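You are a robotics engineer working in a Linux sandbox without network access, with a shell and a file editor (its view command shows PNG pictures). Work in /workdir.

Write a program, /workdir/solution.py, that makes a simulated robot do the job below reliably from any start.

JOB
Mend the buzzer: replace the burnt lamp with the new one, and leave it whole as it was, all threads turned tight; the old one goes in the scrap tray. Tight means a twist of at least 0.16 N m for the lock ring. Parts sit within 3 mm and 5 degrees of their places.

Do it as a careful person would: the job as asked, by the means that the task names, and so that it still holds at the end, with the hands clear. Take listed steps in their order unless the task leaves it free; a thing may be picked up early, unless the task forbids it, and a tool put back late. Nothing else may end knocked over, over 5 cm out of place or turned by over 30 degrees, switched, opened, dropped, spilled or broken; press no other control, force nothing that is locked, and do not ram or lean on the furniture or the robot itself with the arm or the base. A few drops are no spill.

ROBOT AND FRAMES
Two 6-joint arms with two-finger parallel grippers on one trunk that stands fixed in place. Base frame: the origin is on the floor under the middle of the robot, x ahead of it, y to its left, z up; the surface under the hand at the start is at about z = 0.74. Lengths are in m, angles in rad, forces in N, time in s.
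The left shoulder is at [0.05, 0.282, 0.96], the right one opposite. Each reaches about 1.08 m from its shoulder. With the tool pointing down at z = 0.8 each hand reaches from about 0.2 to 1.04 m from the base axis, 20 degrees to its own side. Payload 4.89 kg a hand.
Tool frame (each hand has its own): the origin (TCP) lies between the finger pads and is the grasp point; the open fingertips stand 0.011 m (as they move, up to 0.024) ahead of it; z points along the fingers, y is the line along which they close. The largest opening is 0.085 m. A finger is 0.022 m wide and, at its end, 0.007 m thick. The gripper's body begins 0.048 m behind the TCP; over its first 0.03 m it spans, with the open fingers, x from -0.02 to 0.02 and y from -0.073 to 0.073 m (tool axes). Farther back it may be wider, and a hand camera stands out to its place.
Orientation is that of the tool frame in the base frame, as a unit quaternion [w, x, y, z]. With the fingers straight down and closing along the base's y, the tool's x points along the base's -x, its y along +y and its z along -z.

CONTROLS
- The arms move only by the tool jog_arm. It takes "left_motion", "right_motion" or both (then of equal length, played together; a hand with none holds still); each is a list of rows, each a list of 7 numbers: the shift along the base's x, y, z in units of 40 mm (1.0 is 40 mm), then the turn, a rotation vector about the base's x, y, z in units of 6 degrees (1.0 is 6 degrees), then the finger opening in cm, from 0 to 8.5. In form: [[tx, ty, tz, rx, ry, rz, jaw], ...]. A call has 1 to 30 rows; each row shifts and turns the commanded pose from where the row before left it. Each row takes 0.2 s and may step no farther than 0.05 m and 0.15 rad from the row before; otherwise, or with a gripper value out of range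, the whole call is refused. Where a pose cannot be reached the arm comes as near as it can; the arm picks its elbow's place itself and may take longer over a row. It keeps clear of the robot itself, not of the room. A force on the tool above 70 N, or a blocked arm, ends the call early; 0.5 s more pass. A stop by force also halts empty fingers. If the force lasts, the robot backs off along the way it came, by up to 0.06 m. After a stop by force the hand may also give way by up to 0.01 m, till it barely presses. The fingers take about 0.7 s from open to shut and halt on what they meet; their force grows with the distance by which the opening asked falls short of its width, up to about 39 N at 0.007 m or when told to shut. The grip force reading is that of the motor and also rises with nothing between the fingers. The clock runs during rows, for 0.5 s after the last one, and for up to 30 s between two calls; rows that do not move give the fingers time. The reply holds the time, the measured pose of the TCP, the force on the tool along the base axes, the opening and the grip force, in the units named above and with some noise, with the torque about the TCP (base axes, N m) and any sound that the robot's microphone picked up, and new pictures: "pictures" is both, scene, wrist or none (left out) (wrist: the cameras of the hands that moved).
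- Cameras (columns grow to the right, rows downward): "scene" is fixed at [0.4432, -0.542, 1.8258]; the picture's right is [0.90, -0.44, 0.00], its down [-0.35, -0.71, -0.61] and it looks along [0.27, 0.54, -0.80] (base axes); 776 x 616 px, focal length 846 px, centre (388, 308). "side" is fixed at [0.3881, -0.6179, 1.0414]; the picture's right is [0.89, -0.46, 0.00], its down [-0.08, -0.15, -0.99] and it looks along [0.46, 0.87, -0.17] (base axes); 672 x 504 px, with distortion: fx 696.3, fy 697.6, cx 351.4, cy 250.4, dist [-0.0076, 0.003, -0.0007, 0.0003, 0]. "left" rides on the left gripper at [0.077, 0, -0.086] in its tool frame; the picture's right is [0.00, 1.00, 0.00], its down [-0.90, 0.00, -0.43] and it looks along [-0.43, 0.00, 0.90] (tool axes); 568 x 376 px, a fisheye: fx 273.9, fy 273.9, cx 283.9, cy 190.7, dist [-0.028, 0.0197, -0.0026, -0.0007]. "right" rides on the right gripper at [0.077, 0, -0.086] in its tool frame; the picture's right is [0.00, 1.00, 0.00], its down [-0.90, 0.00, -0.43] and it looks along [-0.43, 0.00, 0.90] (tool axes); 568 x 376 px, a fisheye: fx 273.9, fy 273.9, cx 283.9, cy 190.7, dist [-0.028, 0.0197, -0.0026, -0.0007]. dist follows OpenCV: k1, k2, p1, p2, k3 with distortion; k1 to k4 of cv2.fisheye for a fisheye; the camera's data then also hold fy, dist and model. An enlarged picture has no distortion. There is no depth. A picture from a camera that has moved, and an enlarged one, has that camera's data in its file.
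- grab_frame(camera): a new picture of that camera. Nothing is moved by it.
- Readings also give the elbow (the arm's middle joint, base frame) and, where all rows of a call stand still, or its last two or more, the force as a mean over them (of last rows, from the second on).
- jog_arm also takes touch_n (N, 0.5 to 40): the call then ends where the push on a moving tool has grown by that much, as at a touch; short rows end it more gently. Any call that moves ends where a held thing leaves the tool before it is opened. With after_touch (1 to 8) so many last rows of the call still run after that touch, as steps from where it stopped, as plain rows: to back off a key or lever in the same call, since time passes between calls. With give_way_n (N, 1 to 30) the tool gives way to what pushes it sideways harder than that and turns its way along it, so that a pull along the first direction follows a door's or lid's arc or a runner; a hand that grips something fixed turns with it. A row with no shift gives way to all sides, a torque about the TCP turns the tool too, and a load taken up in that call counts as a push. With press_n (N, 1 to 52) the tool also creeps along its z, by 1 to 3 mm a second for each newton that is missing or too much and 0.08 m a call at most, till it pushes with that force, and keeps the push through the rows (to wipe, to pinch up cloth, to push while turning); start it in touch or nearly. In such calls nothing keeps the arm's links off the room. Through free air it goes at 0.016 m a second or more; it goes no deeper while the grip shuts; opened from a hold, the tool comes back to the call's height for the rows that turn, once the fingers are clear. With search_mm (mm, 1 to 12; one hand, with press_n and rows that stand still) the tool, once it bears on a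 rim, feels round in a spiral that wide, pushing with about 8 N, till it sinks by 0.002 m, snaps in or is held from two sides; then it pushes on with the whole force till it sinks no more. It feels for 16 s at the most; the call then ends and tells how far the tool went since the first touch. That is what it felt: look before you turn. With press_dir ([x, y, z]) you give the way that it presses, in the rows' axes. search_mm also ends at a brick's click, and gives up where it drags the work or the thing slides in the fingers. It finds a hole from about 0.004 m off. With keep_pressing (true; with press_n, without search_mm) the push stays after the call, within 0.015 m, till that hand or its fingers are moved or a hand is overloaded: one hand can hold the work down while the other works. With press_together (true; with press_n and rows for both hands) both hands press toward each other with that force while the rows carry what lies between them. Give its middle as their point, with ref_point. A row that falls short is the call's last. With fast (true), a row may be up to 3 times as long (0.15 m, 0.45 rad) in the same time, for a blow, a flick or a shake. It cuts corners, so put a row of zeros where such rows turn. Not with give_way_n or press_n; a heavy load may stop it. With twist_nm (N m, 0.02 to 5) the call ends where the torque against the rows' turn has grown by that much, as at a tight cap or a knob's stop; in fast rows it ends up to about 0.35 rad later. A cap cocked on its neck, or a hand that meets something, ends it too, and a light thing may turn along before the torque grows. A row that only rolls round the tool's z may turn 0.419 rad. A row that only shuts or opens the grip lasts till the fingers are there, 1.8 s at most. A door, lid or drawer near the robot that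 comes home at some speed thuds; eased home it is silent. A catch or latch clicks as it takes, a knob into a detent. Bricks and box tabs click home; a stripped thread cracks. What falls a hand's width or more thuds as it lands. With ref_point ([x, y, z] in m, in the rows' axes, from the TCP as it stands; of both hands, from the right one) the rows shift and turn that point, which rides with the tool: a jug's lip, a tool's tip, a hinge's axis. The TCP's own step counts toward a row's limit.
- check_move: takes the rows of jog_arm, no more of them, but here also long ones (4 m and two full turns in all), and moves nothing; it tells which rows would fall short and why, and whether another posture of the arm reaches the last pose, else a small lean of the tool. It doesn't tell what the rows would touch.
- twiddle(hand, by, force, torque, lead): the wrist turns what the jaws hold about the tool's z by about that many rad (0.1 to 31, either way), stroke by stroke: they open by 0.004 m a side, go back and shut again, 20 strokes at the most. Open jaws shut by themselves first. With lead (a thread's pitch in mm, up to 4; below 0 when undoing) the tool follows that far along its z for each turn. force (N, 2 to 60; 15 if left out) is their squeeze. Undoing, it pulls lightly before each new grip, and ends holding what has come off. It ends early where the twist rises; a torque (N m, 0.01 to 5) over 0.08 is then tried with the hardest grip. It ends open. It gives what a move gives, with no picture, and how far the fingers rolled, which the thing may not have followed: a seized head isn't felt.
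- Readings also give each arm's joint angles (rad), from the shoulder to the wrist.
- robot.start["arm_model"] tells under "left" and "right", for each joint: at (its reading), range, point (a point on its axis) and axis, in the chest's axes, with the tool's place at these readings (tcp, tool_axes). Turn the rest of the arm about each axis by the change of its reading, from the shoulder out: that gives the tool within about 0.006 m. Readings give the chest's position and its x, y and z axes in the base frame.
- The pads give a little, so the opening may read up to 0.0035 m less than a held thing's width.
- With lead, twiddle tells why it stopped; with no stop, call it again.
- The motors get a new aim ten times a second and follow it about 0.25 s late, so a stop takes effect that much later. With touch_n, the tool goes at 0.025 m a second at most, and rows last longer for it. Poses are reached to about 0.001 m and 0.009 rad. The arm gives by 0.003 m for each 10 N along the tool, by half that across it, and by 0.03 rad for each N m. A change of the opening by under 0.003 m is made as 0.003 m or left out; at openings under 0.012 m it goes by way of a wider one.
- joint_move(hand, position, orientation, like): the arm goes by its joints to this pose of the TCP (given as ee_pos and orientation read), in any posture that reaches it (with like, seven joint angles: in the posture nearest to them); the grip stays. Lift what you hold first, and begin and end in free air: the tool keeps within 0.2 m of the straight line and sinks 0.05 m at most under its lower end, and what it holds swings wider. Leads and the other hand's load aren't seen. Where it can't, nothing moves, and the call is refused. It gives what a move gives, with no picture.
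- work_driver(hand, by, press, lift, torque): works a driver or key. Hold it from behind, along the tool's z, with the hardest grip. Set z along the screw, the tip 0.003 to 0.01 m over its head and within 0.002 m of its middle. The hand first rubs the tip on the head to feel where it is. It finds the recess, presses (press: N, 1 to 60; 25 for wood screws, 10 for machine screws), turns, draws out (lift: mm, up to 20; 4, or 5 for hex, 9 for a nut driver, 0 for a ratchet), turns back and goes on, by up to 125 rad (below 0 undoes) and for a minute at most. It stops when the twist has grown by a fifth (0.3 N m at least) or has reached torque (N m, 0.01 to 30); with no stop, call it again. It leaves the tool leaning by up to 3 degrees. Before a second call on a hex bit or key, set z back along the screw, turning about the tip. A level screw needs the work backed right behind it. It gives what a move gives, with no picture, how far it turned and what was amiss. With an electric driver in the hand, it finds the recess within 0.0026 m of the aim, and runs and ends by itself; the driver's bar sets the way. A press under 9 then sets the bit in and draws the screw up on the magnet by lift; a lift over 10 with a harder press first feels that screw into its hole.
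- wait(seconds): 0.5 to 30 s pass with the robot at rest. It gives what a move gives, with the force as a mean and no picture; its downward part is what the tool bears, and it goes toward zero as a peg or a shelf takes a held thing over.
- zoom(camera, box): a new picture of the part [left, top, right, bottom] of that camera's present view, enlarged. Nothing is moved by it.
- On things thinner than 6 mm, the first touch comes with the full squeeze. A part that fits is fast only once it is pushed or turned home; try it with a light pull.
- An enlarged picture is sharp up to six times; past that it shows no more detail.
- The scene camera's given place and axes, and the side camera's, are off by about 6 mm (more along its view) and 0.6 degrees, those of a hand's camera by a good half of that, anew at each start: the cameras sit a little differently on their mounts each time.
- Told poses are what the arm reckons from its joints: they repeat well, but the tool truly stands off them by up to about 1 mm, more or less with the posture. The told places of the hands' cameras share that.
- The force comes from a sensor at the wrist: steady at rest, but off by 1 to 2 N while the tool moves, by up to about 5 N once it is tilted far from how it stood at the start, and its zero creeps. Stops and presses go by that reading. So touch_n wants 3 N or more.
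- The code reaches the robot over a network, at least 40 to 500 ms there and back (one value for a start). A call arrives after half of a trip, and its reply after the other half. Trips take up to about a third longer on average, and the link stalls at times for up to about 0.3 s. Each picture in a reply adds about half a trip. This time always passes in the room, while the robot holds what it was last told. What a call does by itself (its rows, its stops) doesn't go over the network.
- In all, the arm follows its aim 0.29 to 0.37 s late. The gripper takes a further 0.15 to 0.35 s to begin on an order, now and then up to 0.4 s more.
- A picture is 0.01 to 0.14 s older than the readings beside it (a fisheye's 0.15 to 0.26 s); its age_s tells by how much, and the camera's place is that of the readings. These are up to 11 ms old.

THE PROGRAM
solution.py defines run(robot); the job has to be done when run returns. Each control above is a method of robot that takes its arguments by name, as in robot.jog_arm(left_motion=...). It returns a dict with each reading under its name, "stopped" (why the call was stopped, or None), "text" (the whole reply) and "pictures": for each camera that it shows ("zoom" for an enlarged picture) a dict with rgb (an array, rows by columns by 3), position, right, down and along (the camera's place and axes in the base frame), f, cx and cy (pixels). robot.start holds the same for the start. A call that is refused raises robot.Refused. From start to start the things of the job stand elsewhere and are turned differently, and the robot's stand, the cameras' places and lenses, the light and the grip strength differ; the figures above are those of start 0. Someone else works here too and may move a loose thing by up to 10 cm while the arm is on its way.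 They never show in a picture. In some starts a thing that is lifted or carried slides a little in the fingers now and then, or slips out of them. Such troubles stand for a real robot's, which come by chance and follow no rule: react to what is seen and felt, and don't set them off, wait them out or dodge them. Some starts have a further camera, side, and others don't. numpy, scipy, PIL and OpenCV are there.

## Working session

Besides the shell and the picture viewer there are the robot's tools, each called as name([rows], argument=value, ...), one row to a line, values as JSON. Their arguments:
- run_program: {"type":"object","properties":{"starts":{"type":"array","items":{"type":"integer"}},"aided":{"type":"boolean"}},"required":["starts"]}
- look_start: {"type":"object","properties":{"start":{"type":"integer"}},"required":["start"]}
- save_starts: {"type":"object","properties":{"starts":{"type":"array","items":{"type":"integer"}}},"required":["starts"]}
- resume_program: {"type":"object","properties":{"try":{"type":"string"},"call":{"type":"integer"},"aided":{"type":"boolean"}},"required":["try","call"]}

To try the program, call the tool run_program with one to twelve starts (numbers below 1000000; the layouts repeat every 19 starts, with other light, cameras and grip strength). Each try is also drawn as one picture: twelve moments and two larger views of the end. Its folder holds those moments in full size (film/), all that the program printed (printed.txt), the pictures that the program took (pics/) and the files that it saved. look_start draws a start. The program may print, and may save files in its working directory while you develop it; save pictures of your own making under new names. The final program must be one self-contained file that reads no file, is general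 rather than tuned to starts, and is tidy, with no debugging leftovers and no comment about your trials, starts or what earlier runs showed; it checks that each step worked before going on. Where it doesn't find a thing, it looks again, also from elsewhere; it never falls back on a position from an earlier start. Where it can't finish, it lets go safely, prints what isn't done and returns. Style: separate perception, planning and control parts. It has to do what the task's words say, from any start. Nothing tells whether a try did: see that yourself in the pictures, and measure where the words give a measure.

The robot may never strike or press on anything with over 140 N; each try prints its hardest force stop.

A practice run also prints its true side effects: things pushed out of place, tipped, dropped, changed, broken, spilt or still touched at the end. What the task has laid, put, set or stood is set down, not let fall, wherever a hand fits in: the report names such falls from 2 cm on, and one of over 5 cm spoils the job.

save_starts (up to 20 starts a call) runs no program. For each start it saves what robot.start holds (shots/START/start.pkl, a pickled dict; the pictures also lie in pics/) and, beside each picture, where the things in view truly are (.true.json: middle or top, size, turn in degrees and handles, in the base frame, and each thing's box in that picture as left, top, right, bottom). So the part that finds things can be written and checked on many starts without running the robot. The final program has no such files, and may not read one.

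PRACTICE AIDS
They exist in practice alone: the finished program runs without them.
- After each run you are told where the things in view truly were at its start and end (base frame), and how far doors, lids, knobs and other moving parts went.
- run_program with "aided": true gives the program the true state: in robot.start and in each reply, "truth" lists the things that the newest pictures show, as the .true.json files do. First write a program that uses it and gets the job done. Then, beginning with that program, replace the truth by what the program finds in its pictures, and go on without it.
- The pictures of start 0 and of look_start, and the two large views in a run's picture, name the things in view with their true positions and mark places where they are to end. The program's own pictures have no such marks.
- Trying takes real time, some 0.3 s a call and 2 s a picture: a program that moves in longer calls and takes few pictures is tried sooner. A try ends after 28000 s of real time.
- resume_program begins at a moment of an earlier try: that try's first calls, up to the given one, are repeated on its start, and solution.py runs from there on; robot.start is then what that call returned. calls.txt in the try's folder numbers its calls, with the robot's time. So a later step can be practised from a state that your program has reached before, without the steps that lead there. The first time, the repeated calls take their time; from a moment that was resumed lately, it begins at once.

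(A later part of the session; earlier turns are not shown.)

```bash
cd /workdir && cat src/b0_view.py src/b1_table.py src/b2_base.py
```

```text
# =============================================================================
# Perception
# =============================================================================

PIXEL_MIDDLE = 0.5      # pixel coordinates count from the corner of the first pixel


class View:
    """A picture and the geometry of the camera that took it."""

    def __init__(self, picture, correction=ORIGIN, screens=()):
        self.picture, self.screens = picture, list(screens)
        self.rgb = picture["rgb"]
        axes = np.column_stack([picture["right"], picture["down"], picture["along"]])
        self.told = Pose(np.array(picture["position"], float), Rotation.from_matrix(axes).as_matrix())
        self.pose = self.told.then(correction)
        self.focal = np.array([picture["f"], picture.get("fy", picture["f"])])
        self.centre = np.array([picture["cx"], picture["cy"]])
        self.size = np.array(self.rgb.shape[1::-1])
        self.fisheye = picture["dist"] if picture.get("model") == "fisheye" else None

    def _bend(self, angle):
        return angle * np.polyval([*self.fisheye[::-1], 1], angle ** 2)

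    def pixels(self, points, pose=None):
        local = (pose or self.pose).local(points)
        across, depth = local[..., :2], local[..., 2:]
        if self.fisheye is None:
            return self.centre + self.focal * across / np.maximum(depth, 1e-4)
        angle = np.arctan2(np.linalg.norm(across, axis=-1, keepdims=True), depth)
        return self.centre + self.focal * unit(across) * self._bend(np.minimum(angle, 1.6))

    def rays(self, pixels):
        across = (np.asarray(pixels, float) - self.centre) / self.focal
        radius = np.linalg.norm(across, axis=-1, keepdims=True)
        if self.fisheye is None:
            angle = np.arctan(radius)
        else:
            angles = np.linspace(0, 1.6, 400)
            angle = np.interp(radius, self._bend(angles), angles)
        return np.concatenate([unit(across) * np.sin(angle), np.cos(angle)], axis=-1) @ self.pose.R.T

    def at_height(self, pixels, height):
        """The points at this height that the pixels show."""
        rays = self.rays(pixels)
        return self.pose.p + rays * (height - self.pose.p[2]) / np.minimum(rays[..., 2:], -1e-3)

    def shows(self, points):
        """Whether each point lies in the picture with no screen in front of it."""
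        pixels = self.pixels(points)
        seen = np.all((pixels > 2) & (pixels < self.size - 3), axis=-1)
        seen &= unit(self.pose.local(points))[..., 2] > np.cos(57 * DEG)
        for box in self.screens:
            seen &= ~box.blocks(self.pose.p, points)
        return seen


class Lens:
    """A hand camera: how it is told to sit on the hand, and the correction to that."""

    def __init__(self, picture, tool):
        self.sample = View(picture)
        self.mount = tool.inverse().then(self.sample.told)
        self.correction = ORIGIN

    def view(self, picture, screens):
        return View(picture, self.correction, screens)

    def window(self, tool, target, radius):
        """The square part of the picture round the target, for a zoom."""
        camera = tool.then(self.mount).then(self.correction)
        size = self.sample.size
        half = np.clip(self.sample.focal[0] * np.arctan(radius / length(target - camera.p)), 45, size[1] / 2 - 1)
        middle = np.clip(self.sample.pixels(target, camera), half, size - half - 1)
        return [float(value) for value in (*(middle - half), *(middle + half))]


# ---- colours ----------------------------------------------------------------

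def logs(rgb):
    return np.log(np.asarray(rgb, np.float32) + 6)


def is_red(rgb):
    r, g, b = np.moveaxis(logs(rgb), -1, 0)
    return (r - g > 0.45) & (g - b < 0.4 * (r - g))


def is_orange(rgb):
    r, g, b = np.moveaxis(logs(rgb), -1, 0)
    return (r - b > 0.55) & (r - g > 0.2) & (g - b > 0.4 * (r - g))


def is_brass(rgb):
    r, g, b = np.moveaxis(logs(rgb), -1, 0)
    return (g - b > 0.33) & (r - g > -0.04) & (r - g < 0.62 * (g - b))


def greyness(off):
    """How much less green a colour is than the table, from their difference in logs."""
    return off[..., 0] + off[..., 2] - 2 * off[..., 1]


def sample(image, pixels):
    """The image's values at pixels of shape (rows, columns, 2)."""
    pixels = np.clip(pixels - PIXEL_MIDDLE, -5, 5000).astype(np.float32)
    return cv2.remap(image, pixels, None, cv2.INTER_LINEAR, borderMode=cv2.BORDER_REPLICATE)


def disc(radius):
    size = 2 * int(round(radius)) + 1
    return cv2.getStructuringElement(cv2.MORPH_ELLIPSE, (size, size))


def opened(mask, radius):
    return cv2.morphologyEx(mask.astype(np.uint8), cv2.MORPH_OPEN, disc(radius)) > 0


def grown(mask, radius):
    return cv2.dilate(mask.astype(np.uint8), disc(radius)) > 0


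def patches(mask):
    labels, count = ndimage.label(mask)
    return [labels == label for label in range(1, count + 1)]


# ---- the table --------------------------------------------------------------

class Chart:
    """Several views laid over a grid on the table.

    A cell counts as a kind of surface only where the views agree on it at that
    surface's height, which rules out the pictures printed on the leaflet.
    """

    CELL = 0.0025

    def __init__(self, views, table):
        self.views, self.table = views, table
        xs, ys = np.arange(0.36, 1.12, self.CELL), np.arange(-0.62, 0.62, self.CELL)
        self.cells = np.stack(np.meshgrid(xs, ys, [0.0], indexing="ij"), axis=-1)[:, :, 0]
        self.shown = [view.shows(self.points(0)[::2, ::2]).repeat(2, 0).repeat(2, 1)[:len(xs), :len(ys)]
                      for view in views]
        self.shown = [~grown(~shown, 3) for shown in self.shown]
        self.backdrops = [self._backdrop(view, shown) for view, shown in zip(views, self.shown)]
        self.bare = opened(np.any([shown & self._is_table(view, backdrop, 0) for view, shown, backdrop
                                   in zip(views, self.shown, self.backdrops)], axis=0), 2)

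    def points(self, height):
        return self.cells + UP * (self.table + height)

    def colours(self, view, height):
        return sample(cv2.GaussianBlur(view.rgb, (0, 0), 0.7), view.pixels(self.points(height)))

    def _backdrop(self, view, shown):
        """How the bare table would look in each cell: a smooth fit to its commonest colour."""
        x, y = (self.cells[..., 0] - 0.7) / 0.4, self.cells[..., 1] / 0.6
        terms = np.stack([x ** i * y ** j for i in range(4) for j in range(4 - i)], axis=-1)
        usable = shown[::3, ::3]
        rows, values = terms[::3, ::3][usable], logs(self.colours(view, 0))[::3, ::3][usable]
        central = (np.abs(rows[:, 1]) < 0.7) & (np.abs(rows[:, 4] + 0.1) < 0.55)
        level_colour = np.median(values[central if central.any() else slice(None)], axis=0)
        change = np.zeros((terms.shape[-1], 3))
        for limit in (0.06, 0.05, 0.04, 0.04, 0.04):
            off = values - level_colour - rows @ change
            good = (np.ptp(off, axis=1) < limit) & (np.abs(off[:, 1]) < 6 * limit)
            change = np.linalg.solve(rows[good].T @ rows[good] + 2 * np.eye(len(change)),
                                     rows[good].T @ (values[good] - level_colour))
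        return (level_colour + terms @ change).astype(np.float32)

    def _is_table(self, view, backdrop, height):
        off = logs(self.colours(view, height)) - backdrop
        return (greyness(off) < 0.11) & (np.ptp(off, axis=-1) < 0.13) & (off[..., 1] > -0.6) & (off[..., 1] < 0.25)

    def agreed(self, test, height):
        """Cells for which test(colours, table's colours) holds in all views that show them."""
        votes = [shown & test(self.colours(view, height), backdrop)
                 for view, shown, backdrop in zip(self.views, self.shown, self.backdrops)]
        count = np.sum(self.shown, axis=0)
        return (count > 0) & (np.sum(votes, axis=0) >= count)

    def dark(self, height):
        def test(rgb, table):
            off = logs(rgb) - table
            return (off[..., 1] < -0.3) & (greyness(off) > 0.11) & ~is_orange(rgb)
        return self.agreed(test, height)

    def rectangle(self, patch, height):
        """The smallest rectangle round a patch: its pose, x along the short side, and its size."""
        (x, y), size, turn = cv2.minAreaRect(self.cells[patch][:, :2].astype(np.float32))
        yaw = turn * DEG + (np.pi / 2 if size[0] > size[1] else 0)
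        pose = Pose(np.array([x, y, self.table + height]), rotation(UP * wrap(2 * yaw) / 2))
        return pose, np.sort(size)

    def covered(self, boxes, margin):
        """Cells under any of the boxes."""
        mask = np.zeros(self.bare.shape, bool)
        for box in boxes:
            mask |= np.all(np.abs(box.pose.local(self.points(0))[..., :2]) < box.half[:2] + margin, axis=-1)
        return mask

    def find_block(self, mask, size):
        """The top of the free-standing patch that comes nearest to the size, or None."""
        best, found = 0.035, None
        for patch in patches(opened(ndimage.binary_fill_holes(mask), 4)):
            pose, measured = self.rectangle(patch, size[2])
            around = grown(patch, 10) & ~grown(patch, 5)
            misfit = length(measured - size[:2])
            if misfit < best and self.bare[around].mean() > 0.4:
                best, found = misfit, pose
        return found

    def find_dark_block(self, size, known):
        return self.find_block(self.dark(size[2]) & ~self.covered(known, 0.004), size)

    def find_tray(self):
        rim = self.find_block(self.agreed(lambda rgb, _: is_orange(rgb), TRAY_SIZE[2]), TRAY_SIZE)
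        return rim and rim.shifted(-UP * TRAY_SIZE[2])

    def find_leaflet(self):
        """A box round the leaflet: its foot is the longest straight edge that ends the bare table."""
        hidden = opened(~self.bare, 16) & np.any(self.shown, axis=0) & (self.cells[..., 0] > 0.6)
        edge = self.points(0)[hidden & np.roll(self.bare, 2, axis=0)]
        lines = []
        for yaw in np.arange(-50, 51) * DEG:
            depths = edge @ level(yaw)
            counts, bins = np.histogram(depths, np.arange(0.0, 1.4, 0.003))
            depth = bins[np.argmax(np.convolve(counts, [1, 1, 1], "same"))] + 0.0015
            lines.append((yaw, edge[np.abs(depths - depth) < 0.005]))
        yaw, foot = max(lines, key=lambda line: len(line[1]))
        if len(foot) < 160:
            return None
        frame = Pose(foot.mean(axis=0), rotation(UP * yaw) @ rotation(Y * LEAFLET_LEAN))
        low, high = np.percentile(frame.local(foot)[:, 1], [1, 99])
        spare = max(0.02, LEAFLET_WIDTH - (high - low))
        return Box.spanning(frame, (-0.004, low - spare, 0), (0.25, high + spare, LEAFLET_LENGTH))

    def find_strays(self, known):
        """(place, area) of whatever lies on the table that no known box accounts for."""
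        height = 0.008
        top = max(patches(self.bare), key=np.sum)
        outline = cv2.convexHull(np.argwhere(top)[:, ::-1].astype(np.int32))
        inside = ~grown(cv2.fillConvexPoly(np.ones(top.shape, np.uint8), outline, 0) > 0, 6)
        seen, cleared = np.zeros((2, *top.shape), bool)
        for view, shown, backdrop in zip(self.views, self.shown, self.backdrops):
            plain = self._is_table(view, backdrop, height)
            odd = shown & inside & ~plain
            behind = view.at_height(view.pixels(self.points(height)[odd]), self.table)
            odd[odd] = ~np.any([box.padded(0.003).blocks(view.pose.p, behind) for box in known], axis=0)
            seen |= odd
            cleared |= shown & plain
        strays = opened(seen & ~cleared, 1)
        return [(self.points(0)[strays & patch].mean(axis=0), np.sum(strays & patch) * self.CELL ** 2)
                for patch in patches(grown(strays, 4))]

    def room(self):
        """Points of the bare table, and how far each is from its edge or from anything on it."""
        distance = ndimage.distance_transform_edt(np.pad(self.bare, 1))[1:-1, 1:-1] * self.CELL
        keep = self.bare[::4, ::4]
        return self.points(0.002)[::4, ::4][keep], distance[::4, ::4][keep]


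def lay_out(chart, scene):
    """Enter the leaflet, the tray, the lamp holder and the bare table; gives the base's rough pose."""
    leaflet = chart.find_leaflet()
    scene.others = [leaflet] if leaflet else []
    base = chart.find_dark_block(BASE_SIZE, scene.others) or scene.base
    scene.tray = chart.find_tray() or scene.tray
    holder = chart.find_dark_block(HOLDER_SIZE, scene.others + ([Box(base, BASE_SIZE / 2)] if base else []))
    if holder:
        scene.others.append(Box(holder.shifted(-UP * HOLDER_SIZE[2] / 2), HOLDER_SIZE / 2))
    scene.bare = chart.room()
    return base


def tray_share(view, tray):
    """How much of the tray's floor and rim shows orange where it is believed to be."""
    floor = [(x, y, TRAY_WALL) for x in np.linspace(-0.035, 0.035, 8) for y in np.linspace(-0.05, 0.05, 11)]
    points = tray.world(floor)
    points = points[view.shows(points)]
    return float(is_orange(sample(view.rgb, view.pixels(points)[None])).mean()) if len(points) > 10 else 0.0


# ---- the base, and calibration on its screws ---------------------------------

SCREWS = np.array([(x * 0.047, y * 0.062, 0.0) for x in (1, -1) for y in (1, -1)])
SCREW_RADIUS = 0.003


def bright_dots(view, middle, reach):
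    """Screw heads on a dark level face round the given point, as points on that face."""
    cell = 0.0005
    ticks = np.arange(-reach, reach, cell)
    face = middle + np.stack(np.meshgrid(ticks, ticks, [0.0], indexing="ij"), axis=-1)[:, :, 0]
    grey = sample(view.rgb.mean(axis=2, dtype=np.float32), view.pixels(face))
    rim = disc(0.0068 / cell)
    cv2.circle(rim, (len(rim) // 2,) * 2, int(0.0056 / cell), 0, -1)
    smooth = cv2.GaussianBlur(grey, (0, 0), 0.0012 / cell)
    contrast = logs(smooth) - logs(cv2.dilate(grey, rim))
    peaks = np.argwhere((contrast > 0.15) & (contrast == cv2.dilate(contrast, disc(10))))
    dots, half = [], int(0.0055 / cell)
    for row, column in peaks:
        if min(row, column) < half or max(row, column) >= len(ticks) - half:
            continue
        window = np.s_[row - half:row + half + 1, column - half:column + half + 1]
        ground = np.percentile(grey[window], 25)
        weight = np.clip((grey[window] - ground) / (smooth[row, column] - ground) - 0.3, 0, 0.4) * disc(half)
        if 0.5 < (weight > 0.2).sum() * cell ** 2 / (np.pi * SCREW_RADIUS ** 2) < 2.2:
            dots.append(np.tensordot(weight, face[window]) / weight.sum())
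    return np.array([dot for dot in dots if view.shows(dot)]).reshape(-1, 3)


def find_screws(view, guess, doubt):
    """{screw's number: its pixel} for a base within doubt of the guess."""
    dots = bright_dots(view, guess.p, 0.09 + doubt)
    best, found = (0, 0.0), {}
    for (a, b), (i, j) in product(combinations(dots, 2), product(range(4), repeat=2)):
        scale = length(a - b) / max(length(SCREWS[i] - SCREWS[j]), 1e-6)
        if abs(scale - 1) > 0.1:
            continue
        axes = rotation(UP * (heading_of(a - b) - heading_of(SCREWS[i] - SCREWS[j])))
        pose = Pose((a + b) / 2 - scale * axes @ (SCREWS[i] + SCREWS[j]) / 2, axes)
        gaps = np.linalg.norm(pose.world(scale * SCREWS)[:, None] - dots, axis=2)
        matches = {n: gaps[n].argmin() for n in range(4) if gaps[n].min() < 0.005}
        off = np.linalg.norm(pose.world(SCREWS) - guess.world(SCREWS), axis=1).max()
        near = length(pose.p - guess.p) < doubt and axes[:, 0] @ guess.R[:, 0] > -0.01
        if near and (len(matches) > 2 or off < 0.005) and (len(matches), -off) > best:
            best, found = (len(matches), -off), {n: view.pixels(dots[k]) for n, k in matches.items()}
    return found


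def fit_base(sightings, guess, correction, calibrate):
    """The base's pose from (view, screws) pairs of one camera, and that camera's correction.

    Gives (pose, correction, worst misfit in pixels). The correction and the
    base's height are only worked out anew when calibrate is set.
    """
    def unpack(values):
        values = np.concatenate([values, np.zeros(10 - len(values))])
        base = Pose(guess.p + values[[0, 1, 3]], rotation(UP * values[2]) @ guess.R)
        return base, correction.then(Pose(values[4:7], rotation(values[7:])))

    def misfits(values):
        base, fixed = unpack(values)
        return np.concatenate([view.pixels(base.world(SCREWS[n]), view.told.then(fixed)) - pixel
                               for view, screws in sightings for n, pixel in screws.items()])

    spread = np.array([1, 1, 10, 0.03] + [0.004] * 3 + [0.5 * DEG] * 3)[:10 if calibrate else 3]
    result = optimize.least_squares(lambda values: np.concatenate([misfits(values) / 0.3, values / spread]),
                                    np.zeros(len(spread)), loss="soft_l1", f_scale=2, x_scale=0.01)
    return *unpack(result.x), float(np.abs(misfits(result.x)).max())
```

```bash
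cd /workdir && cat src/b3_parts.py dev/log.py dev/tr.py dev/show.py dev/build.sh; ls runs | tail -8
```

```text
# ---- round parts --------------------------------------------------------------

GRAIN = 0.0002          # cell of a part's cross-section picture
SWEEP_STEP = 0.002


@lru_cache(maxsize=None)
def solid(part):
    """A picture of half the part's cross-section, a little shrunk: [height, radius]."""
    corners = np.round((part.section + [part.height / 2, 0])[:, ::-1] / GRAIN).astype(np.int32) + [0, 2]
    mask = np.zeros(corners.max(axis=0)[::-1] + 3, np.uint8)
    return cv2.erode(cv2.fillPoly(mask, [corners], 1), disc(2)) > 0


def hides_itself(part, points, eye):
    """Whether the part stands between the eye and its own points, all in its frame."""
    steps = np.arange(0.001, np.hypot(part.height, 2 * part.radius), 0.001)
    along = points[:, None] + unit(eye - points)[:, None] * steps[:, None]
    mask = solid(part)
    rows = np.clip(np.round((along[..., 2] + part.height / 2) / GRAIN).astype(int) + 2, 0, mask.shape[0] - 1)
    columns = np.minimum(np.round(np.hypot(along[..., 0], along[..., 1]) / GRAIN).astype(int), mask.shape[1] - 1)
    return mask[rows, columns].any(axis=1)


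def around(heights, radii, turns):
    return np.column_stack(np.broadcast_arrays(radii * np.cos(turns), radii * np.sin(turns), heights))


def contour(part, lie, eye, spacing):
    """Points along the lines that the eye sees of the part, and those lines' directions."""
    frame = lie.pose
    eye = frame.local(eye)
    out, bearing = np.hypot(eye[0], eye[1]), heading_of(eye)
    ends = np.roll(part.section, -1, axis=0)
    normals = unit(ends - part.section) * [1, -1]  # outward, as (radial, axial)
    points, directions = [], []
    for k, ((h, r), (end_h, end_r)) in enumerate(zip(part.section, ends)):
        if r > 0:
            turns = np.linspace(-np.pi, np.pi, int(2 * np.pi * r / spacing), endpoint=False)
            before, after = (radial * (out * np.cos(turns) - r) + axial * (eye[2] - h) > 0
                             for radial, axial in (normals[k - 1], normals[k]))
            turns = turns[(before | after) if part.sharp[k] else (before != after)] + bearing
            points.append(around(h, r, turns))
            directions.append(around(0, 1, turns + np.pi / 2))
        radial, axial = normals[k]
        lean = radial * r - axial * (eye[2] - h)
        if r + end_r > 0 and abs(lean) < abs(radial) * out:
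            count = max(1, round(np.hypot(end_h - h, end_r - r) / spacing))
            shares = (np.arange(count) + 0.5) / count
            for turn in bearing + np.arccos(lean / (radial * out)) * np.array([1, -1]):
                points.append(around(h + shares * (end_h - h), r + shares * (end_r - r), turn))
                directions.append(around(np.full(count, end_h - h), end_r - r, turn))
    points, directions = np.vstack(points), unit(np.vstack(directions))
    seen = ~hides_itself(part, points, eye)
    return frame.world(points[seen]), directions[seen] @ frame.R.T


def marks_seen(part, lie, eye):
    """{colour: points of the part that the eye should see in that colour}."""
    frame, found = lie.pose, {}
    eye = frame.local(eye)
    for h, r, colour in part.marks:
        points = around(h, r, heading_of(eye) + np.array([-0.8, -0.4, 0, 0.4, 0.8]))
        found.setdefault(colour, []).extend(frame.world(points[~hides_itself(part, points, eye)]))
    return {colour: np.array(points) for colour, points in found.items() if points}


class Edges:
    """The edges and telling colours of one view near a place."""

    TURNS = 8
    FAINT, CLEAR = 0.012, 0.035     # change of log brightness per pixel

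    def __init__(self, view, near, shaded=False):
        self.view = view
        self.scale = view.focal[0] / length(near - view.pose.p)  # pixels per metre
        self.image = cv2.GaussianBlur(np.log(view.rgb.astype(np.float32) + 25), (0, 0), 1.3)
        right, down = (cv2.Sobel(self.image, -1, k, 1 - k, scale=1 / 8) for k in (1, 0))
        slopes = np.array([np.linalg.norm(right * np.cos(turn) + down * np.sin(turn), axis=2)
                           for turn in np.arange(self.TURNS) * np.pi / self.TURNS])
        across = self.strength(slopes - 1.5 * np.roll(slopes, self.TURNS // 2, axis=0))
        spread = 0.0008 * self.scale
        self.nearby = np.array([cv2.GaussianBlur(cv2.dilate(layer, disc(spread)), (0, 0), spread / 1.5)
                                for layer in across.astype(np.float32)])
        rgb = cv2.GaussianBlur(view.rgb, (0, 0), 1.5)
        dark, plain = rgb.max(axis=2) < 80, np.ptp(logs(rgb), axis=2) < 0.4
        self.colours = {"red": is_red(rgb), "brass": is_brass(rgb), "white": dark | plain if shaded else plain & ~dark, "black": dark}

    def strength(self, slopes):
        return np.clip((slopes - self.FAINT) / (self.CLEAR - self.FAINT), 0, 1)

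    def lines(self, part, lie, spacing):
        """The part's contour in plain view: (points, their pixels, the normals there)."""
        points, directions = contour(part, lie, self.view.pose.p, spacing)
        seen = self.view.shows(points)
        points, directions = points[seen], directions[seen]
        pixels = self.view.pixels(points)
        return points, pixels, unit(self.view.pixels(points + 0.0005 * directions) - pixels) @ [[0, 1], [-1, 0]]

    def _cells(self, points):
        pixels = np.clip(np.round(self.view.pixels(points) - PIXEL_MIDDLE), 0, self.view.size - 1).astype(int)
        return pixels[..., 1], pixels[..., 0]

    def colour_hits(self, part, lie, shifts):
        """For each telling colour, (hits at each shift, places tried)."""
        hits = {}
        for colour, points in marks_seen(part, lie, self.view.pose.p).items():
            points = points[self.view.shows(points)]
            hits[colour] = self.colours[colour][self._cells(points + shifts[:, None])].sum(axis=1), len(points)
        return hits

    def edge_hits(self, part, lie, shifts):
        """(edges near the contour at each shift, places tried)."""
        points, _, normals = self.lines(part, lie, part.radius / 5)
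        turns = np.round(np.arctan2(normals[:, 1], normals[:, 0]) * self.TURNS / np.pi).astype(int) % self.TURNS
        return self.nearby[(turns, *self._cells(points + shifts[:, None]))].sum(axis=1), len(points)

    def nearest(self, pixels, normals, reach):
        """The likeliest edge along each normal: (its offset in pixels, how clear it is)."""
        reach = max(2.5, reach * self.scale)
        steps = np.arange(-int(reach) - 2, int(reach) + 3)
        along = normals @ [[0, 1], [-1, 0]]
        strips = np.mean([sample(self.image, (pixels + aside * along)[:, None] + normals[:, None] * steps[:, None])
                          for aside in (-2, 0, 2)], axis=0)
        slopes = np.linalg.norm(strips[:, 2:] - strips[:, :-2], axis=2) / 2
        left, middle, right = slopes[:, :-2], slopes[:, 1:-1], slopes[:, 2:]
        offsets = steps[2:-2] + 0.5 * (right - left) / np.maximum(2 * middle - left - right, 1e-6)
        peaks = np.where((middle >= left) & (middle > right), middle, 0)
        best = np.arange(len(pixels)), np.argmax(np.sqrt(peaks) * np.exp(-(steps[2:-2] / reach) ** 2), axis=1)
        return np.clip(offsets[best], -reach, reach), self.strength(peaks[best])


def colour_share(part, lie, sights, shifts):
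    """At each shift, how much of the part's least present colour is where it should be."""
    totals = {}
    for sight in sights:
        for colour, (hits, tried) in sight.colour_hits(part, lie, shifts).items():
            totals[colour] = totals.get(colour, 0) + np.append(hits, tried)
    shares = [total[:-1] / total[-1] for total in totals.values() if total[-1] > 2]
    return np.min(shares, axis=0) if shares else np.full(len(shifts), 0.5 if part.marks else 1.0)


def sweep(part, lie, sights, shifts):
    """The best of the shifted lies, and its rough score."""
    hits, tried = zip(*(sight.edge_hits(part, lie, shifts) for sight in sights))
    scores = sum(hits) / (sum(tried) + 10) * (0.3 + np.minimum(colour_share(part, lie, sights, shifts), 0.7))
    return scores.max(), Lie(lie.middle + shifts[scores.argmax()], lie.axis)


def refine(part, lie, sights, normal, play):
    """Draw the lie onto the edges. It leaves the plane across the normal only by about play."""
    frame = axes_around(normal)
    stiffness = 1 / np.array([0.01, 0.01, play, play / 0.02, play / 0.02, 0.5])
    gone = np.zeros(6)
    for reach in (0.002, 0.002, 0.0015, 0.0015, 0.001, 0.001, 0.0007, 0.0007, 0.0005, 0.0005):
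        rows, wanted = [np.diag(stiffness)], [-stiffness * gone]
        for sight in sights:
            points, pixels, normals = sight.lines(part, lie, part.radius / 12)
            if len(points):
                offsets, clear = sight.nearest(pixels, normals, reach)
                motions = [*frame.T, *(np.cross(axis, points - lie.middle) for axis in frame.T)]
                slopes = np.column_stack([np.sum((sight.view.pixels(points + 1e-5 * motion) - pixels) * normals, axis=1)
                                          for motion in motions]) / 1e-5
                noise = reach * sight.scale
                weights = np.sqrt(clear / (1 + (2.5 * offsets / noise) ** 2)) / noise
                rows.append(slopes * weights[:, None])
                wanted.append(offsets * weights)
        step = np.linalg.lstsq(np.vstack(rows), np.concatenate(wanted), rcond=None)[0]
        gone += step
        lie = Lie(lie.middle + frame @ step[:3], rotation(frame @ step[3:]) @ lie.axis)
    return lie


def agreement(part, lie, sights):
    """How well the pictures bear out the lie, from 0 to 1."""
    hits, tried = 0.0, 20
    for sight in sights:
        _, pixels, normals = sight.lines(part, lie, part.radius / 12)
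        if len(pixels):
            offsets, clear = sight.nearest(pixels, normals, 0.0006)
            hits += np.sum(clear * np.exp(-(offsets / (0.0004 * sight.scale)) ** 2))
            tried += len(pixels)
    return hits / tried * min(1.0, 0.2 + 2 * colour_share(part, lie, sights, np.zeros((1, 3)))[0])


def match(part, sights, trials, normal, play):
    """The lie that fits best among (lie, shifts) trials, as (agreement, lie)."""
    rough = sorted((sweep(part, lie, sights, shifts) for lie, shifts in trials), key=lambda found: -found[0])
    fine = [refine(part, lie, sights, normal, play) for _, lie in rough[:5]]
    return max(((agreement(part, lie, sights), lie) for lie in fine), key=lambda found: found[0])


def plane_shifts(normal, reach):
    ticks = np.arange(-round(reach / SWEEP_STEP), round(reach / SWEEP_STEP) + 1) * SWEEP_STEP
    return np.array([(a, b, 0) for a in ticks for b in ticks if np.hypot(a, b) <= reach]) @ axes_around(normal).T


def axes_tilted(tilts):
    for tilt in tilts:
        for heading in np.linspace(0, 2 * np.pi, max(1, round(30 * np.sin(tilt))), endpoint=False):
            yield UP * np.cos(tilt) + level(heading) * np.sin(tilt)


def match_resting(part, views, spot, reach, scene):
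    """The part, in any of the ways it can rest, within reach of the spot."""
    floor = np.array([*spot[:2], scene.floor_under(spot)])
    sights = [Edges(view, floor) for view in views]
    shifts = plane_shifts(UP, reach)
    shifts[:, 2] = [scene.floor_under(floor + shift) - floor[2] for shift in shifts]
    trials = [(part.resting(floor, axis), shifts) for axis in axes_tilted(part.rests)]
    return match(part, sights, trials, UP, 0.002)


def match_near(part, views, lie, reach):
    """The part where it is believed to be, give or take a small slide and turn."""
    sights = [Edges(view, lie.middle) for view in views]
    turns = np.array([0, -12, 12, -24, 24] if lie.tilt > 20 * DEG else [0]) * DEG
    shifts = plane_shifts(UP, reach)
    return match(part, sights, [(Lie(lie.middle, rotation(UP * turn) @ lie.axis), shifts) for turn in turns], UP, 0.0005)


def match_held(part, views, lie, tool):
    """The part in the shade of the fingers. It counts as slid or swung only if that fits clearly better."""
    sights = [Edges(view, lie.middle, shaded=True) for view in views]
    closing, pinch = tool.R[:, 1], lie.middle + lie.axis * part.holds[0]
    swings = [rotation(closing * swing) for swing in np.arange(-48, 49, 8) * DEG]
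    shifts = plane_shifts(closing, 0.012)
    trials = [(Lie(pinch + swing @ (lie.middle - pinch), swing @ lie.axis), shifts) for swing in swings]
    kept = refine(part, lie, sights, closing, 0.0005)
    kept, moved = (agreement(part, kept, sights), kept), match(part, sights, trials, closing, 0.0005)
    return moved if moved[0] > kept[0] + 0.08 else kept


# ---- development logging ----
import pickle as _pk, sys as _sys, time as _time, traceback as _tb
np.set_printoptions(precision=4,suppress=True,linewidth=170)
LOG=[];TRUTH={};TRACE=[];NCALL=[0];MATCH=[];LINK=[None]
def _stack():
    f=_sys._getframe(2);names=[]
    while f:
        n=f.f_code.co_name
        if n in('run','_run'):break
        if not n.startswith(('_','<')) and n not in('call','play'): names.append(n)
        f=f.f_back
    return '/'.join(names[::-1])
def note(s): TRACE.append(s)
_call=Link.call
def _logged(self,control,**a):
    LINK[0]=self;tag=_stack();NCALL[0]+=1
    try: r=_call(self,control,**a)
    except Setback as e: note(f'{NCALL[0]} {tag} REFUSED {e}');raise
    moved=[]
    for t in r.get('truth') or []:
        o=TRUTH.get(t['name']);TRUTH[t['name']]=t
        if 'centre' in t and (o is None or length(np.subtract(o['centre'],t['centre']))>0.0005 or abs(o.get('tilt',0)-t.get('tilt',0))>1 or (t['name']=='buzzer base' and o['yaw']!=t['yaw'])):
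            moved.append(f"{t['name']}{t['centre']}y{t.get('yaw')}t{t.get('tilt')}")
    n='left' if ('left_motion' in a or a.get('hand')=='left' or a.get('camera')=='left') else 'right'
    rd=self.readings
    if control in('jog_arm','twiddle','wait'):
        w,x,y,z=rd[n+'_orientation'];R=Rotation.from_quat([x,y,z,w]).as_matrix();lean,yaw=lean_and_yaw(R,0)
        heard=[l for l in r['text'].split('\n') if l.startswith(('heard','fingers rolled'))]
        note(f"{NCALL[0]} t={r['time']} {tag} {n[0].upper()} p={rd[n+'_ee_pos']} yaw={yaw/DEG:.0f} lean={length(lean)/DEG:.0f} F={rd[n+'_force']} Tz={rd[n+'_torque'][2]} w={rd[n+'_gripper_width']} g={rd[n+'_grasp_force']}"+(f" STOP[{r['stopped'][:90]}]" if r['stopped'] else '')+(f' {heard}' if heard else '')+(' >> '+' '.join(moved) if moved else ''))
    elif control=='check_move':
        k=n+' hand would fall short'
        if k in r: note(f"{NCALL[0]} {tag} SHORT {str(r[k])[:150]}")
    else:
        p=dict(r['pictures'][a['camera'] if control=='grab_frame' else 'zoom']);p['rgb']=cv2.imencode('.png',p['rgb'])[1]
        rd={k:v for k,v in self.readings.items() if k.startswith(('left','right','time'))}
        LOG.append(dict(n=NCALL[0],tag=tag,cam=a['camera'],kind=control,pic=p,readings=rd,truth=r.get('truth')))
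        note(f"{NCALL[0]} {tag} pic#{len(LOG)-1}"+(' >> '+' '.join(moved) if moved else ''))
    return r
Link.call=_logged
_view=Lens.view
def _lview(self,picture,screens):
    v=_view(self,picture,screens);v.index=len(LOG)-1
    LOG[-1]['corr']=tuple(self.correction);LOG[-1]['screens']=[(type(b).__name__,tuple(b.pose),b.half) for b in screens];return v
Lens.view=_lview
def _wrapmatch(name):
    f=globals()[name]
    def g(part,views,*a,**k):
        t0=_time.process_time();q,lie=f(part,views,*a,**k);T=TRUTH.get(part.name)
        err=f" err={((lie.middle-T['centre'])*1000).round(1)} truetilt={T['tilt']}" if T else ''
        b=a[0];bel=f" vs believed {((lie.middle-b.middle)*1000).round(1)} {angle_between(lie.axis,b.axis)/DEG:.1f}deg" if isinstance(b,Lie) else ''
        note(f"    {name} {part.name} pics{[v.index for v in views]} q={q:.2f} at {lie.middle} tilt={lie.tilt/DEG:.0f} head={heading_of(lie.axis)/DEG:.0f}{bel}{err} ({_time.process_time()-t0:.1f}s)")
        MATCH.append(dict(kind=name,part=part.name,pics=[v.index for v in views],q=q,lie=tuple(lie),arg=tuple(b),truth=T,tag=_stack()));return q,lie
    globals()[name]=g
for _n in [n for n in list(globals()) if n.startswith('match_')]:_wrapmatch(_n)
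_fit=fit_base
def fit_base(s,g,c,calibrate):
    r=_fit(s,g,c,calibrate);T=TRUTH.get('buzzer base')
    note(f"    fit_base {[len(x) for _,x in s]} {r[0].p} yaw={heading_of(r[0].R[:,0])/DEG:.1f} misfit={r[2]:.2f}"+(f" err={((r[0].p-T['centre'])[:2]*1000).round(1)}" if T else ''));return r
_share=tray_share
def tray_share(*a):
    r=_share(*a);note(f'    tray_share {r:.2f}');return r
_strays=Chart.find_strays
def _fs(self,k):
    r=_strays(self,k);note(f'    strays {[(*s[:2].round(3).tolist(),int(a*1e6)) for s,a in r]}');return r
Chart.find_strays=_fs
_print=print
def print(*a):
    s=' '.join(map(str,a));note('=== '+s)
    if not s.startswith('Step'): _print(f'[{NCALL[0]}]',s[:160])
_run=run
def run(robot):
    t0=_time.process_time()
    try: _run(robot)
    except Exception: print(_tb.format_exc()[-150:]);note(_tb.format_exc())
    finally:
        _print('calls',NCALL[0],'pics',len(LOG),'cpu',round(_time.process_time()-t0),'t',LINK[0] and LINK[0].readings['time'])
        open('trace.txt','w').write('\n'.join(TRACE)+'\n')
        st={k:v for k,v in robot.start.items() if k!='pictures'};st['pictures']={k:robot.start['pictures'][k] for k in('left','right')}
        _pk.dump(dict(start=st,log=LOG,match=MATCH),open('log.pkl','wb'))
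import sys,re
# tr.py run from to [grep]
L=open(f'/workdir/runs/{sys.argv[1]}/trace.txt').read().split('\n');a,b=int(sys.argv[2]),int(sys.argv[3]);n=0
for l in L:
    m=re.match(r'(\d+) ',l)
    if m:n=int(m[1])
    if a<=n<=b and (len(sys.argv)<5 or re.search(sys.argv[4],l)):
        l=re.sub(r' (\w+/)+(\w+/\w+) ',r' \2 ',l.replace('/try_travel','').replace('/close_up/close_up',''))
        l=re.sub(r'STOP\[stopped in row (\d+) \(\w+ hand\): the force on the tool changed[^\]]*\]',r'TOUCH\1',l)
        l=re.sub(r'STOP\[stopped in row (\d+) \(\w+ hand\): ([^;\]]*)[^\]]*\]',r'STOP\1[\2]',l)
        l=re.sub(r' t=[\d.]+','',l).replace(', ',',').replace('  ',' ')
        print(l[:260])
import sys;sys.path.insert(0,'/workdir/dev')
from data import *
# show.py run:pic,pic run:pic ...   (magenta = matched, cyan = believed)
ims=[];labs=[];cols=int(os.environ.get('COLS',3))
for a in sys.argv[1:]:
    r,ps=a.split(':');D=load('/workdir/runs/'+r)
    for i in map(int,ps.split(',')):
        v=rview(D,i);items=[];lab=f'{r} #{i}'
        for m in D['match']:
            if i in m['pics'] and not os.environ.get('RAW'):
                items.append((PART[m['part']],S.Lie(*m['lie']),(255,0,255)));lab+=f" q={m['q']:.2f}"
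                if m['kind']!='match_resting':items.insert(0,(PART[m['part']],S.Lie(*m['arg']),(0,255,255)))
        ims.append(draw(v,items));labs.append(lab)
sheet(ims,cols,1500//cols,labels=labs,out='/workdir/tmp/a.png')
#!/bin/sh
cd /workdir; cat src/*.py "$@" > solution.py; python3 -c "import solution" && wc -l solution.py
017_start111
017_start112
018_start0
019_start0
020_start0
020_start12
020_start4
020_start9
```

```bash
cd /workdir && python3 dev/tr.py 020_start9 0 999 '===' ; grep -n 'lock ring tight' runs/020_start9/trace.txt; python3 dev/tr.py 020_start9 0 999 'screw_ring_down|grip_ring|takes_torque|ring_height|reach_for' | tail -75 | cut -c1-220
```

```text
=== Step: take the lock ring off
=== Step: take the dome off
=== Step: put the burnt lamp in the tray
=== Step: put the new lamp in
=== Setback: the new lamp is not where it was
=== Step: put the new lamp in
=== Setback: the new lamp does not go down onto its place
=== Step: put the new lamp in
=== Step: press the new lamp home
=== Step: put the dome on
=== Step: put the lock ring on
=== Step: turn the lock ring tight
=== Step: check the work and clear the hands
=== The buzzer is mended.
300:=== Step: turn the lock ring tight
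323 stand_over_neck/check_base pic#58
324 stand_over_neck/move R p=[0.785,-0.0511,0.868] yaw=0 lean=0 F=[-0.4,-0.1,0.9] Tz=0.02 w=0.0741 g=0.1
325 stand_over_neck/move R p=[0.7842,-0.0504,0.8691] yaw=0 lean=0 F=[0.2,0.1,0.4] Tz=0.0 w=0.0741 g=0.0
326 brace/set_jaw L p=[0.5504,0.3604,1.021] yaw=0 lean=0 F=[0.6,-0.5,-1.1] Tz=-0.02 w=0.08 g=0.0
328 travel/move L p=[0.784,0.0639,0.8604] yaw=-90 lean=45 F=[-0.4,0.7,-1.5] Tz=0.04 w=0.08 g=0.1
329 brace/feel L p=[0.7845,0.0143,0.8027] yaw=-90 lean=45 F=[-0.7,1.9,-1.1] Tz=0.07 w=0.08 g=0.0
330 brace/feel L p=[0.7847,0.0144,0.7947] yaw=-90 lean=45 F=[-0.9,1.7,0.2] Tz=0.08 w=0.08 g=0.1 TOUCH8
331 brace/press_down L p=[0.785,0.0149,0.7949] yaw=-90 lean=45 F=[-3.5,2.8,17.7] Tz=0.3 w=0.0787 g=6.5
332 reach_for_ring/feel R p=[0.7836,-0.0506,0.8056] yaw=0 lean=0 F=[0.0,-0.7,0.7] Tz=0.02 w=0.0741 g=0.2
333 grip_ring/move R p=[0.7839,-0.0501,0.8056] yaw=134 lean=0 F=[0.1,0.1,0.1] Tz=0.0 w=0.0741 g=0.1 >> red dome[0.784,-0.051,0.811]y-90.0t0
334 grip_ring/move R p=[0.7837,-0.0515,0.8072] yaw=135 lean=0 F=[-0.1,-0.3,0.1] Tz=0.0 w=0.0741 g=0.0
335 grip_ring/move R p=[0.7843,-0.051,0.8059] yaw=135 lean=0 F=[-0.3,-0.3,0.3] Tz=0.02 w=0.0741 g=0.1
336 grip/set_jaw R p=[0.784,-0.0501,0.8059] yaw=135 lean=0 F=[-2.0,1.9,0.5] Tz=0.01 w=0.0595 g=17.6
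337 screw_ring_down/screw R p=[0.7843,-0.0502,0.805] yaw=0 lean=0 F=[2.1,-0.4,0.2] Tz=0.03 w=0.0595 g=18.1 >> red dome[0.785,-0.05,0.811]y-92.0t0 lock ring[0.785,-0.05,0.795]y0.0t0
338 grip_ring/set_jaw R p=[0.7839,-0.0502,0.8055] yaw=0 lean=0 F=[0.1,-0.3,-0.1] Tz=0.0 w=0.0741 g=0.0
339 grip_ring/move R p=[0.7841,-0.0504,0.8058] yaw=135 lean=0 F=[0.2,-0.6,0.7] Tz=0.01 w=0.0741 g=0.1
340 grip/set_jaw R p=[0.7839,-0.0503,0.8063] yaw=135 lean=0 F=[1.2,1.0,0.4] Tz=0.01 w=0.0577 g=2.1
341 screw_ring_down/screw R p=[0.784,-0.0505,0.806] yaw=0 lean=0 F=[1.6,-0.1,0.0] Tz=0.03 w=0.0577 g=1.1 >> lock ring[0.785,-0.05,0.794]y-135.0t0
342 grip_ring/set_jaw R p=[0.7845,-0.0503,0.8059] yaw=0 lean=0 F=[-0.2,-0.3,0.4] Tz=0.01 w=0.0744 g=0.1
343 grip_ring/move R p=[0.7844,-0.0512,0.8058] yaw=135 lean=0 F=[0.2,-0.3,0.3] Tz=0.0 w=0.0744 g=0.1
344 grip/set_jaw R p=[0.7842,-0.0506,0.8067] yaw=135 lean=0 F=[2.4,-0.4,1.7] Tz=0.0 w=0.0595 g=17.5
345 screw_ring_down/screw R p=[0.7842,-0.0505,0.8057] yaw=0 lean=0 F=[-1.6,1.9,0.4] Tz=0.04 w=0.0595 g=17.8 >> lock ring[0.785,-0.05,0.793]y90.0t0
346 grip_ring/set_jaw R p=[0.7846,-0.051,0.8062] yaw=0 lean=0 F=[0.1,0.0,0.4] Tz=0.0 w=0.0741 g=0.2
347 grip_ring/move R p=[0.784,-0.0509,0.8062] yaw=135 lean=0 F=[0.0,-0.3,0.6] Tz=0.01 w=0.0741 g=0.0
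348 grip/set_jaw R p=[0.7847,-0.0508,0.8058] yaw=135 lean=0 F=[-1.1,-1.7,0.7] Tz=0.02 w=0.0577 g=1.8
349 screw_ring_down/screw R p=[0.7842,-0.0506,0.8058] yaw=0 lean=0 F=[1.3,0.4,-1.0] Tz=0.04 w=0.0577 g=1.4
350 grip_ring/set_jaw R p=[0.7846,-0.051,0.8064] yaw=0 lean=0 F=[0.1,0.0,0.3] Tz=0.01 w=0.0744 g=0.0
351 grip_ring/move R p=[0.7841,-0.0509,0.806] yaw=135 lean=0 F=[0.1,0.0,0.4] Tz=0.01 w=0.0744 g=0.1
352 grip/set_jaw R p=[0.7839,-0.0502,0.8056] yaw=135 lean=0 F=[-1.6,1.8,0.3] Tz=-0.01 w=0.0595 g=18.1
353 screw_ring_down/screw R p=[0.7845,-0.0504,0.805] yaw=0 lean=0 F=[3.0,0.2,0.6] Tz=0.04 w=0.0595 g=17.9 >> lock ring[0.785,-0.05,0.792]y-180.0t0
354 grip_ring/set_jaw R p=[0.7841,-0.0503,0.8063] yaw=0 lean=0 F=[-0.2,-0.4,0.0] Tz=0.0 w=0.0741 g=0.1
355 grip_ring/move R p=[0.784,-0.0506,0.806] yaw=135 lean=0 F=[-0.3,-0.3,0.2] Tz=-0.01 w=0.0741 g=0.0
356 grip/set_jaw R p=[0.7844,-0.0504,0.8059] yaw=135 lean=0 F=[-0.5,-0.5,-0.3] Tz=0.03 w=0.0577 g=1.6
357 screw_ring_down/screw R p=[0.7842,-0.0504,0.8058] yaw=0 lean=0 F=[1.7,-0.2,1.3] Tz=0.02 w=0.058 g=2.1 >> lock ring[0.785,-0.05,0.791]y46.0t0
358 grip_ring/set_jaw R p=[0.7838,-0.0505,0.8062] yaw=0 lean=0 F=[0.1,0.0,-0.1] Tz=0.01 w=0.0747 g=0.1
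359 grip_ring/move R p=[0.7843,-0.0504,0.8058] yaw=135 lean=0 F=[0.0,-0.4,0.1] Tz=0.01 w=0.0747 g=0.1
360 grip/set_jaw R p=[0.7841,-0.0502,0.8064] yaw=135 lean=0 F=[-3.3,1.2,3.2] Tz=0.01 w=0.0595 g=16.0
361 screw_ring_down/screw R p=[0.7842,-0.0505,0.806] yaw=0 lean=0 F=[2.0,0.7,0.3] Tz=0.03 w=0.0595 g=16.1 >> lock ring[0.785,-0.05,0.79]y-89.0t0
362 grip_ring/set_jaw R p=[0.7839,-0.0506,0.8064] yaw=0 lean=0 F=[0.2,-0.1,0.3] Tz=0.01 w=0.0741 g=0.1
363 grip_ring/move R p=[0.7841,-0.0506,0.8064] yaw=135 lean=0 F=[-0.1,0.2,0.3] Tz=0.0 w=0.0741 g=0.1
364 grip/set_jaw R p=[0.7839,-0.0504,0.806] yaw=135 lean=0 F=[1.1,0.4,0.7] Tz=0.02 w=0.058 g=2.2
365 screw_ring_down/screw R p=[0.7842,-0.0505,0.8055] yaw=-0 lean=0 F=[-0.9,2.1,-1.0] Tz=0.04 w=0.0577 g=1.4
366 grip_ring/set_jaw R p=[0.7838,-0.0505,0.8059] yaw=-0 lean=0 F=[0.1,-0.4,0.1] Tz=0.01 w=0.0747 g=0.0
367 grip_ring/move R p=[0.7844,-0.0509,0.8059] yaw=135 lean=0 F=[0.2,-0.3,0.5] Tz=-0.01 w=0.0747 g=0.0
368 grip/set_jaw R p=[0.784,-0.0503,0.8064] yaw=135 lean=0 F=[-1.0,1.5,1.5] Tz=-0.03 w=0.0595 g=17.5
369 screw_ring_down/screw R p=[0.7842,-0.0506,0.8061] yaw=95 lean=0 F=[3.2,0.5,0.1] Tz=-0.02 w=0.0589 g=15.6 STOP7[the torque grew by the amount asked]
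370 takes_torque/set_jaw R p=[0.7838,-0.0506,0.8065] yaw=95 lean=0 F=[0.2,-0.3,-0.1] Tz=0.0 w=0.0741 g=0.1
371 takes_torque/move R p=[0.7848,-0.0507,0.8059] yaw=90 lean=0 F=[0.6,-0.5,0.8] Tz=0.0 w=0.0741 g=0.2
372 takes_torque/tighten R p=[0.7845,-0.0509,0.8069] yaw=81 lean=0 F=[-0.2,-0.3,0.4] Tz=-0.01 w=0.0719 g=0.0 STOP[the twist at the wrist rose to the torque asked for] ['fingers rolled: 0.14'] >> lock ring[0.785,-0.05,0.7
373 takes_torque/set_jaw R p=[0.7841,-0.0509,0.8074] yaw=81 lean=0 F=[0.1,-0.4,0.3] Tz=0.0 w=0.0753 g=0.0
374 takes_torque/move R p=[0.7842,-0.0507,0.8057] yaw=90 lean=0 F=[0.1,-0.7,0.6] Tz=0.01 w=0.0753 g=0.0
375 takes_torque/tighten R p=[0.7839,-0.0505,0.8075] yaw=81 lean=0 F=[-0.1,-0.7,0.6] Tz=0.0 w=0.0741 g=0.0 STOP[the twist at the wrist rose to the torque asked for] ['fingers rolled: 0.105']
376 takes_torque/set_jaw R p=[0.7838,-0.0505,0.8075] yaw=81 lean=0 F=[-0.1,-0.4,0.4] Tz=0.0 w=0.0741 g=0.0
377 takes_torque/move R p=[0.7849,-0.0507,0.806] yaw=90 lean=0 F=[0.3,-0.2,0.8] Tz=0.0 w=0.0741 g=0.1
378 takes_torque/tighten R p=[0.784,-0.0506,0.8066] yaw=81 lean=0 F=[0.0,-0.6,0.4] Tz=0.0 w=0.0741 g=0.0 STOP[the twist at the wrist rose to the torque asked for] ['fingers rolled: 0.105']
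379 takes_torque/set_jaw R p=[0.784,-0.0506,0.8066] yaw=81 lean=0 F=[-0.1,-0.5,0.3] Tz=0.01 w=0.0741 g=0.0
380 takes_torque/move R p=[0.7845,-0.0502,0.8064] yaw=90 lean=0 F=[-0.2,-0.1,0.2] Tz=0.0 w=0.0741 g=0.0
381 takes_torque/tighten R p=[0.7842,-0.0514,0.8067] yaw=81 lean=0 F=[0.3,-0.2,0.5] Tz=0.0 w=0.0741 g=0.1 STOP[the twist at the wrist rose to the torque asked for] ['fingers rolled: 0.105']
382 grip_ring/set_jaw R p=[0.7842,-0.0514,0.8067] yaw=81 lean=0 F=[0.2,0.0,0.5] Tz=0.01 w=0.0741 g=0.1
383 grip_ring/move R p=[0.7839,-0.0502,0.8064] yaw=135 lean=0 F=[0.3,-0.3,0.4] Tz=0.01 w=0.0741 g=0.0
384 grip/set_jaw R p=[0.7844,-0.0507,0.8069] yaw=135 lean=0 F=[-1.2,-2.9,0.9] Tz=0.16 w=0.0583 g=17.7
385 screw_ring_down/screw R p=[0.7842,-0.0506,0.8069] yaw=135 lean=0 F=[-0.6,0.1,0.3] Tz=-0.08 w=0.0583 g=14.3 STOP2[the torque grew by the amount asked]
386 takes_torque/set_jaw R p=[0.7841,-0.0505,0.8066] yaw=135 lean=0 F=[0.2,0.0,0.6] Tz=0.01 w=0.0741 g=0.1
387 takes_torque/move R p=[0.7841,-0.0506,0.807] yaw=90 lean=0 F=[0.2,-0.4,0.1] Tz=0.01 w=0.0741 g=0.1
388 takes_torque/tighten R p=[0.7837,-0.0507,0.8069] yaw=79 lean=0 F=[0.4,-0.7,0.2] Tz=0.01 w=0.0741 g=0.0 STOP[the twist at the wrist rose to the torque asked for] ['fingers rolled: 0.105']
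389 takes_torque/set_jaw R p=[0.7837,-0.0507,0.8069] yaw=79 lean=0 F=[0.4,-0.3,0.3] Tz=0.0 w=0.0741 g=0.0
390 takes_torque/move R p=[0.7848,-0.0509,0.8074] yaw=90 lean=0 F=[0.1,-0.5,0.6] Tz=0.01 w=0.0741 g=0.0
391 takes_torque/move R p=[0.784,-0.0507,0.806] yaw=90 lean=0 F=[-0.1,-0.7,0.2] Tz=0.0 w=0.0741 g=0.0
392 takes_torque/tighten R p=[0.7842,-0.0518,0.8075] yaw=86 lean=0 F=[0.8,0.4,0.2] Tz=0.01 w=0.0741 g=0.1 STOP[the twist at the wrist rose to the torque asked for] ['fingers rolled: 0.0']
393 screw_ring_down/set_jaw R p=[0.7842,-0.0518,0.8074] yaw=86 lean=0 F=[0.3,-0.1,-0.1] Tz=0.01 w=0.0741 g=0.2
394 back_out/withdraw L p=[0.7837,0.0566,0.8397] yaw=-89 lean=45 F=[0.0,1.2,-1.1] Tz=-0.01 w=0.0803 g=0.0
395 ring_height/move R p=[0.7842,-0.0504,0.8326] yaw=0 lean=1 F=[0.4,-0.5,0.1] Tz=0.0 w=0.0741 g=0.1
396 ring_height/set_jaw R p=[0.7843,-0.0504,0.8325] yaw=0 lean=1 F=[0.3,-0.3,-0.1] Tz=0.0 w=0.0487 g=0.0
397 ring_height/feel R p=[0.7843,-0.05,0.8186] yaw=-0 lean=0 F=[0.4,0.2,1.1] Tz=0.02 w=0.0487 g=0.1 TOUCH8
398 ring_height/withdraw R p=[0.7841,-0.0503,0.8686] yaw=-0 lean=0 F=[-0.3,-0.6,0.1] Tz=-0.01 w=0.0487 g=0.0
```

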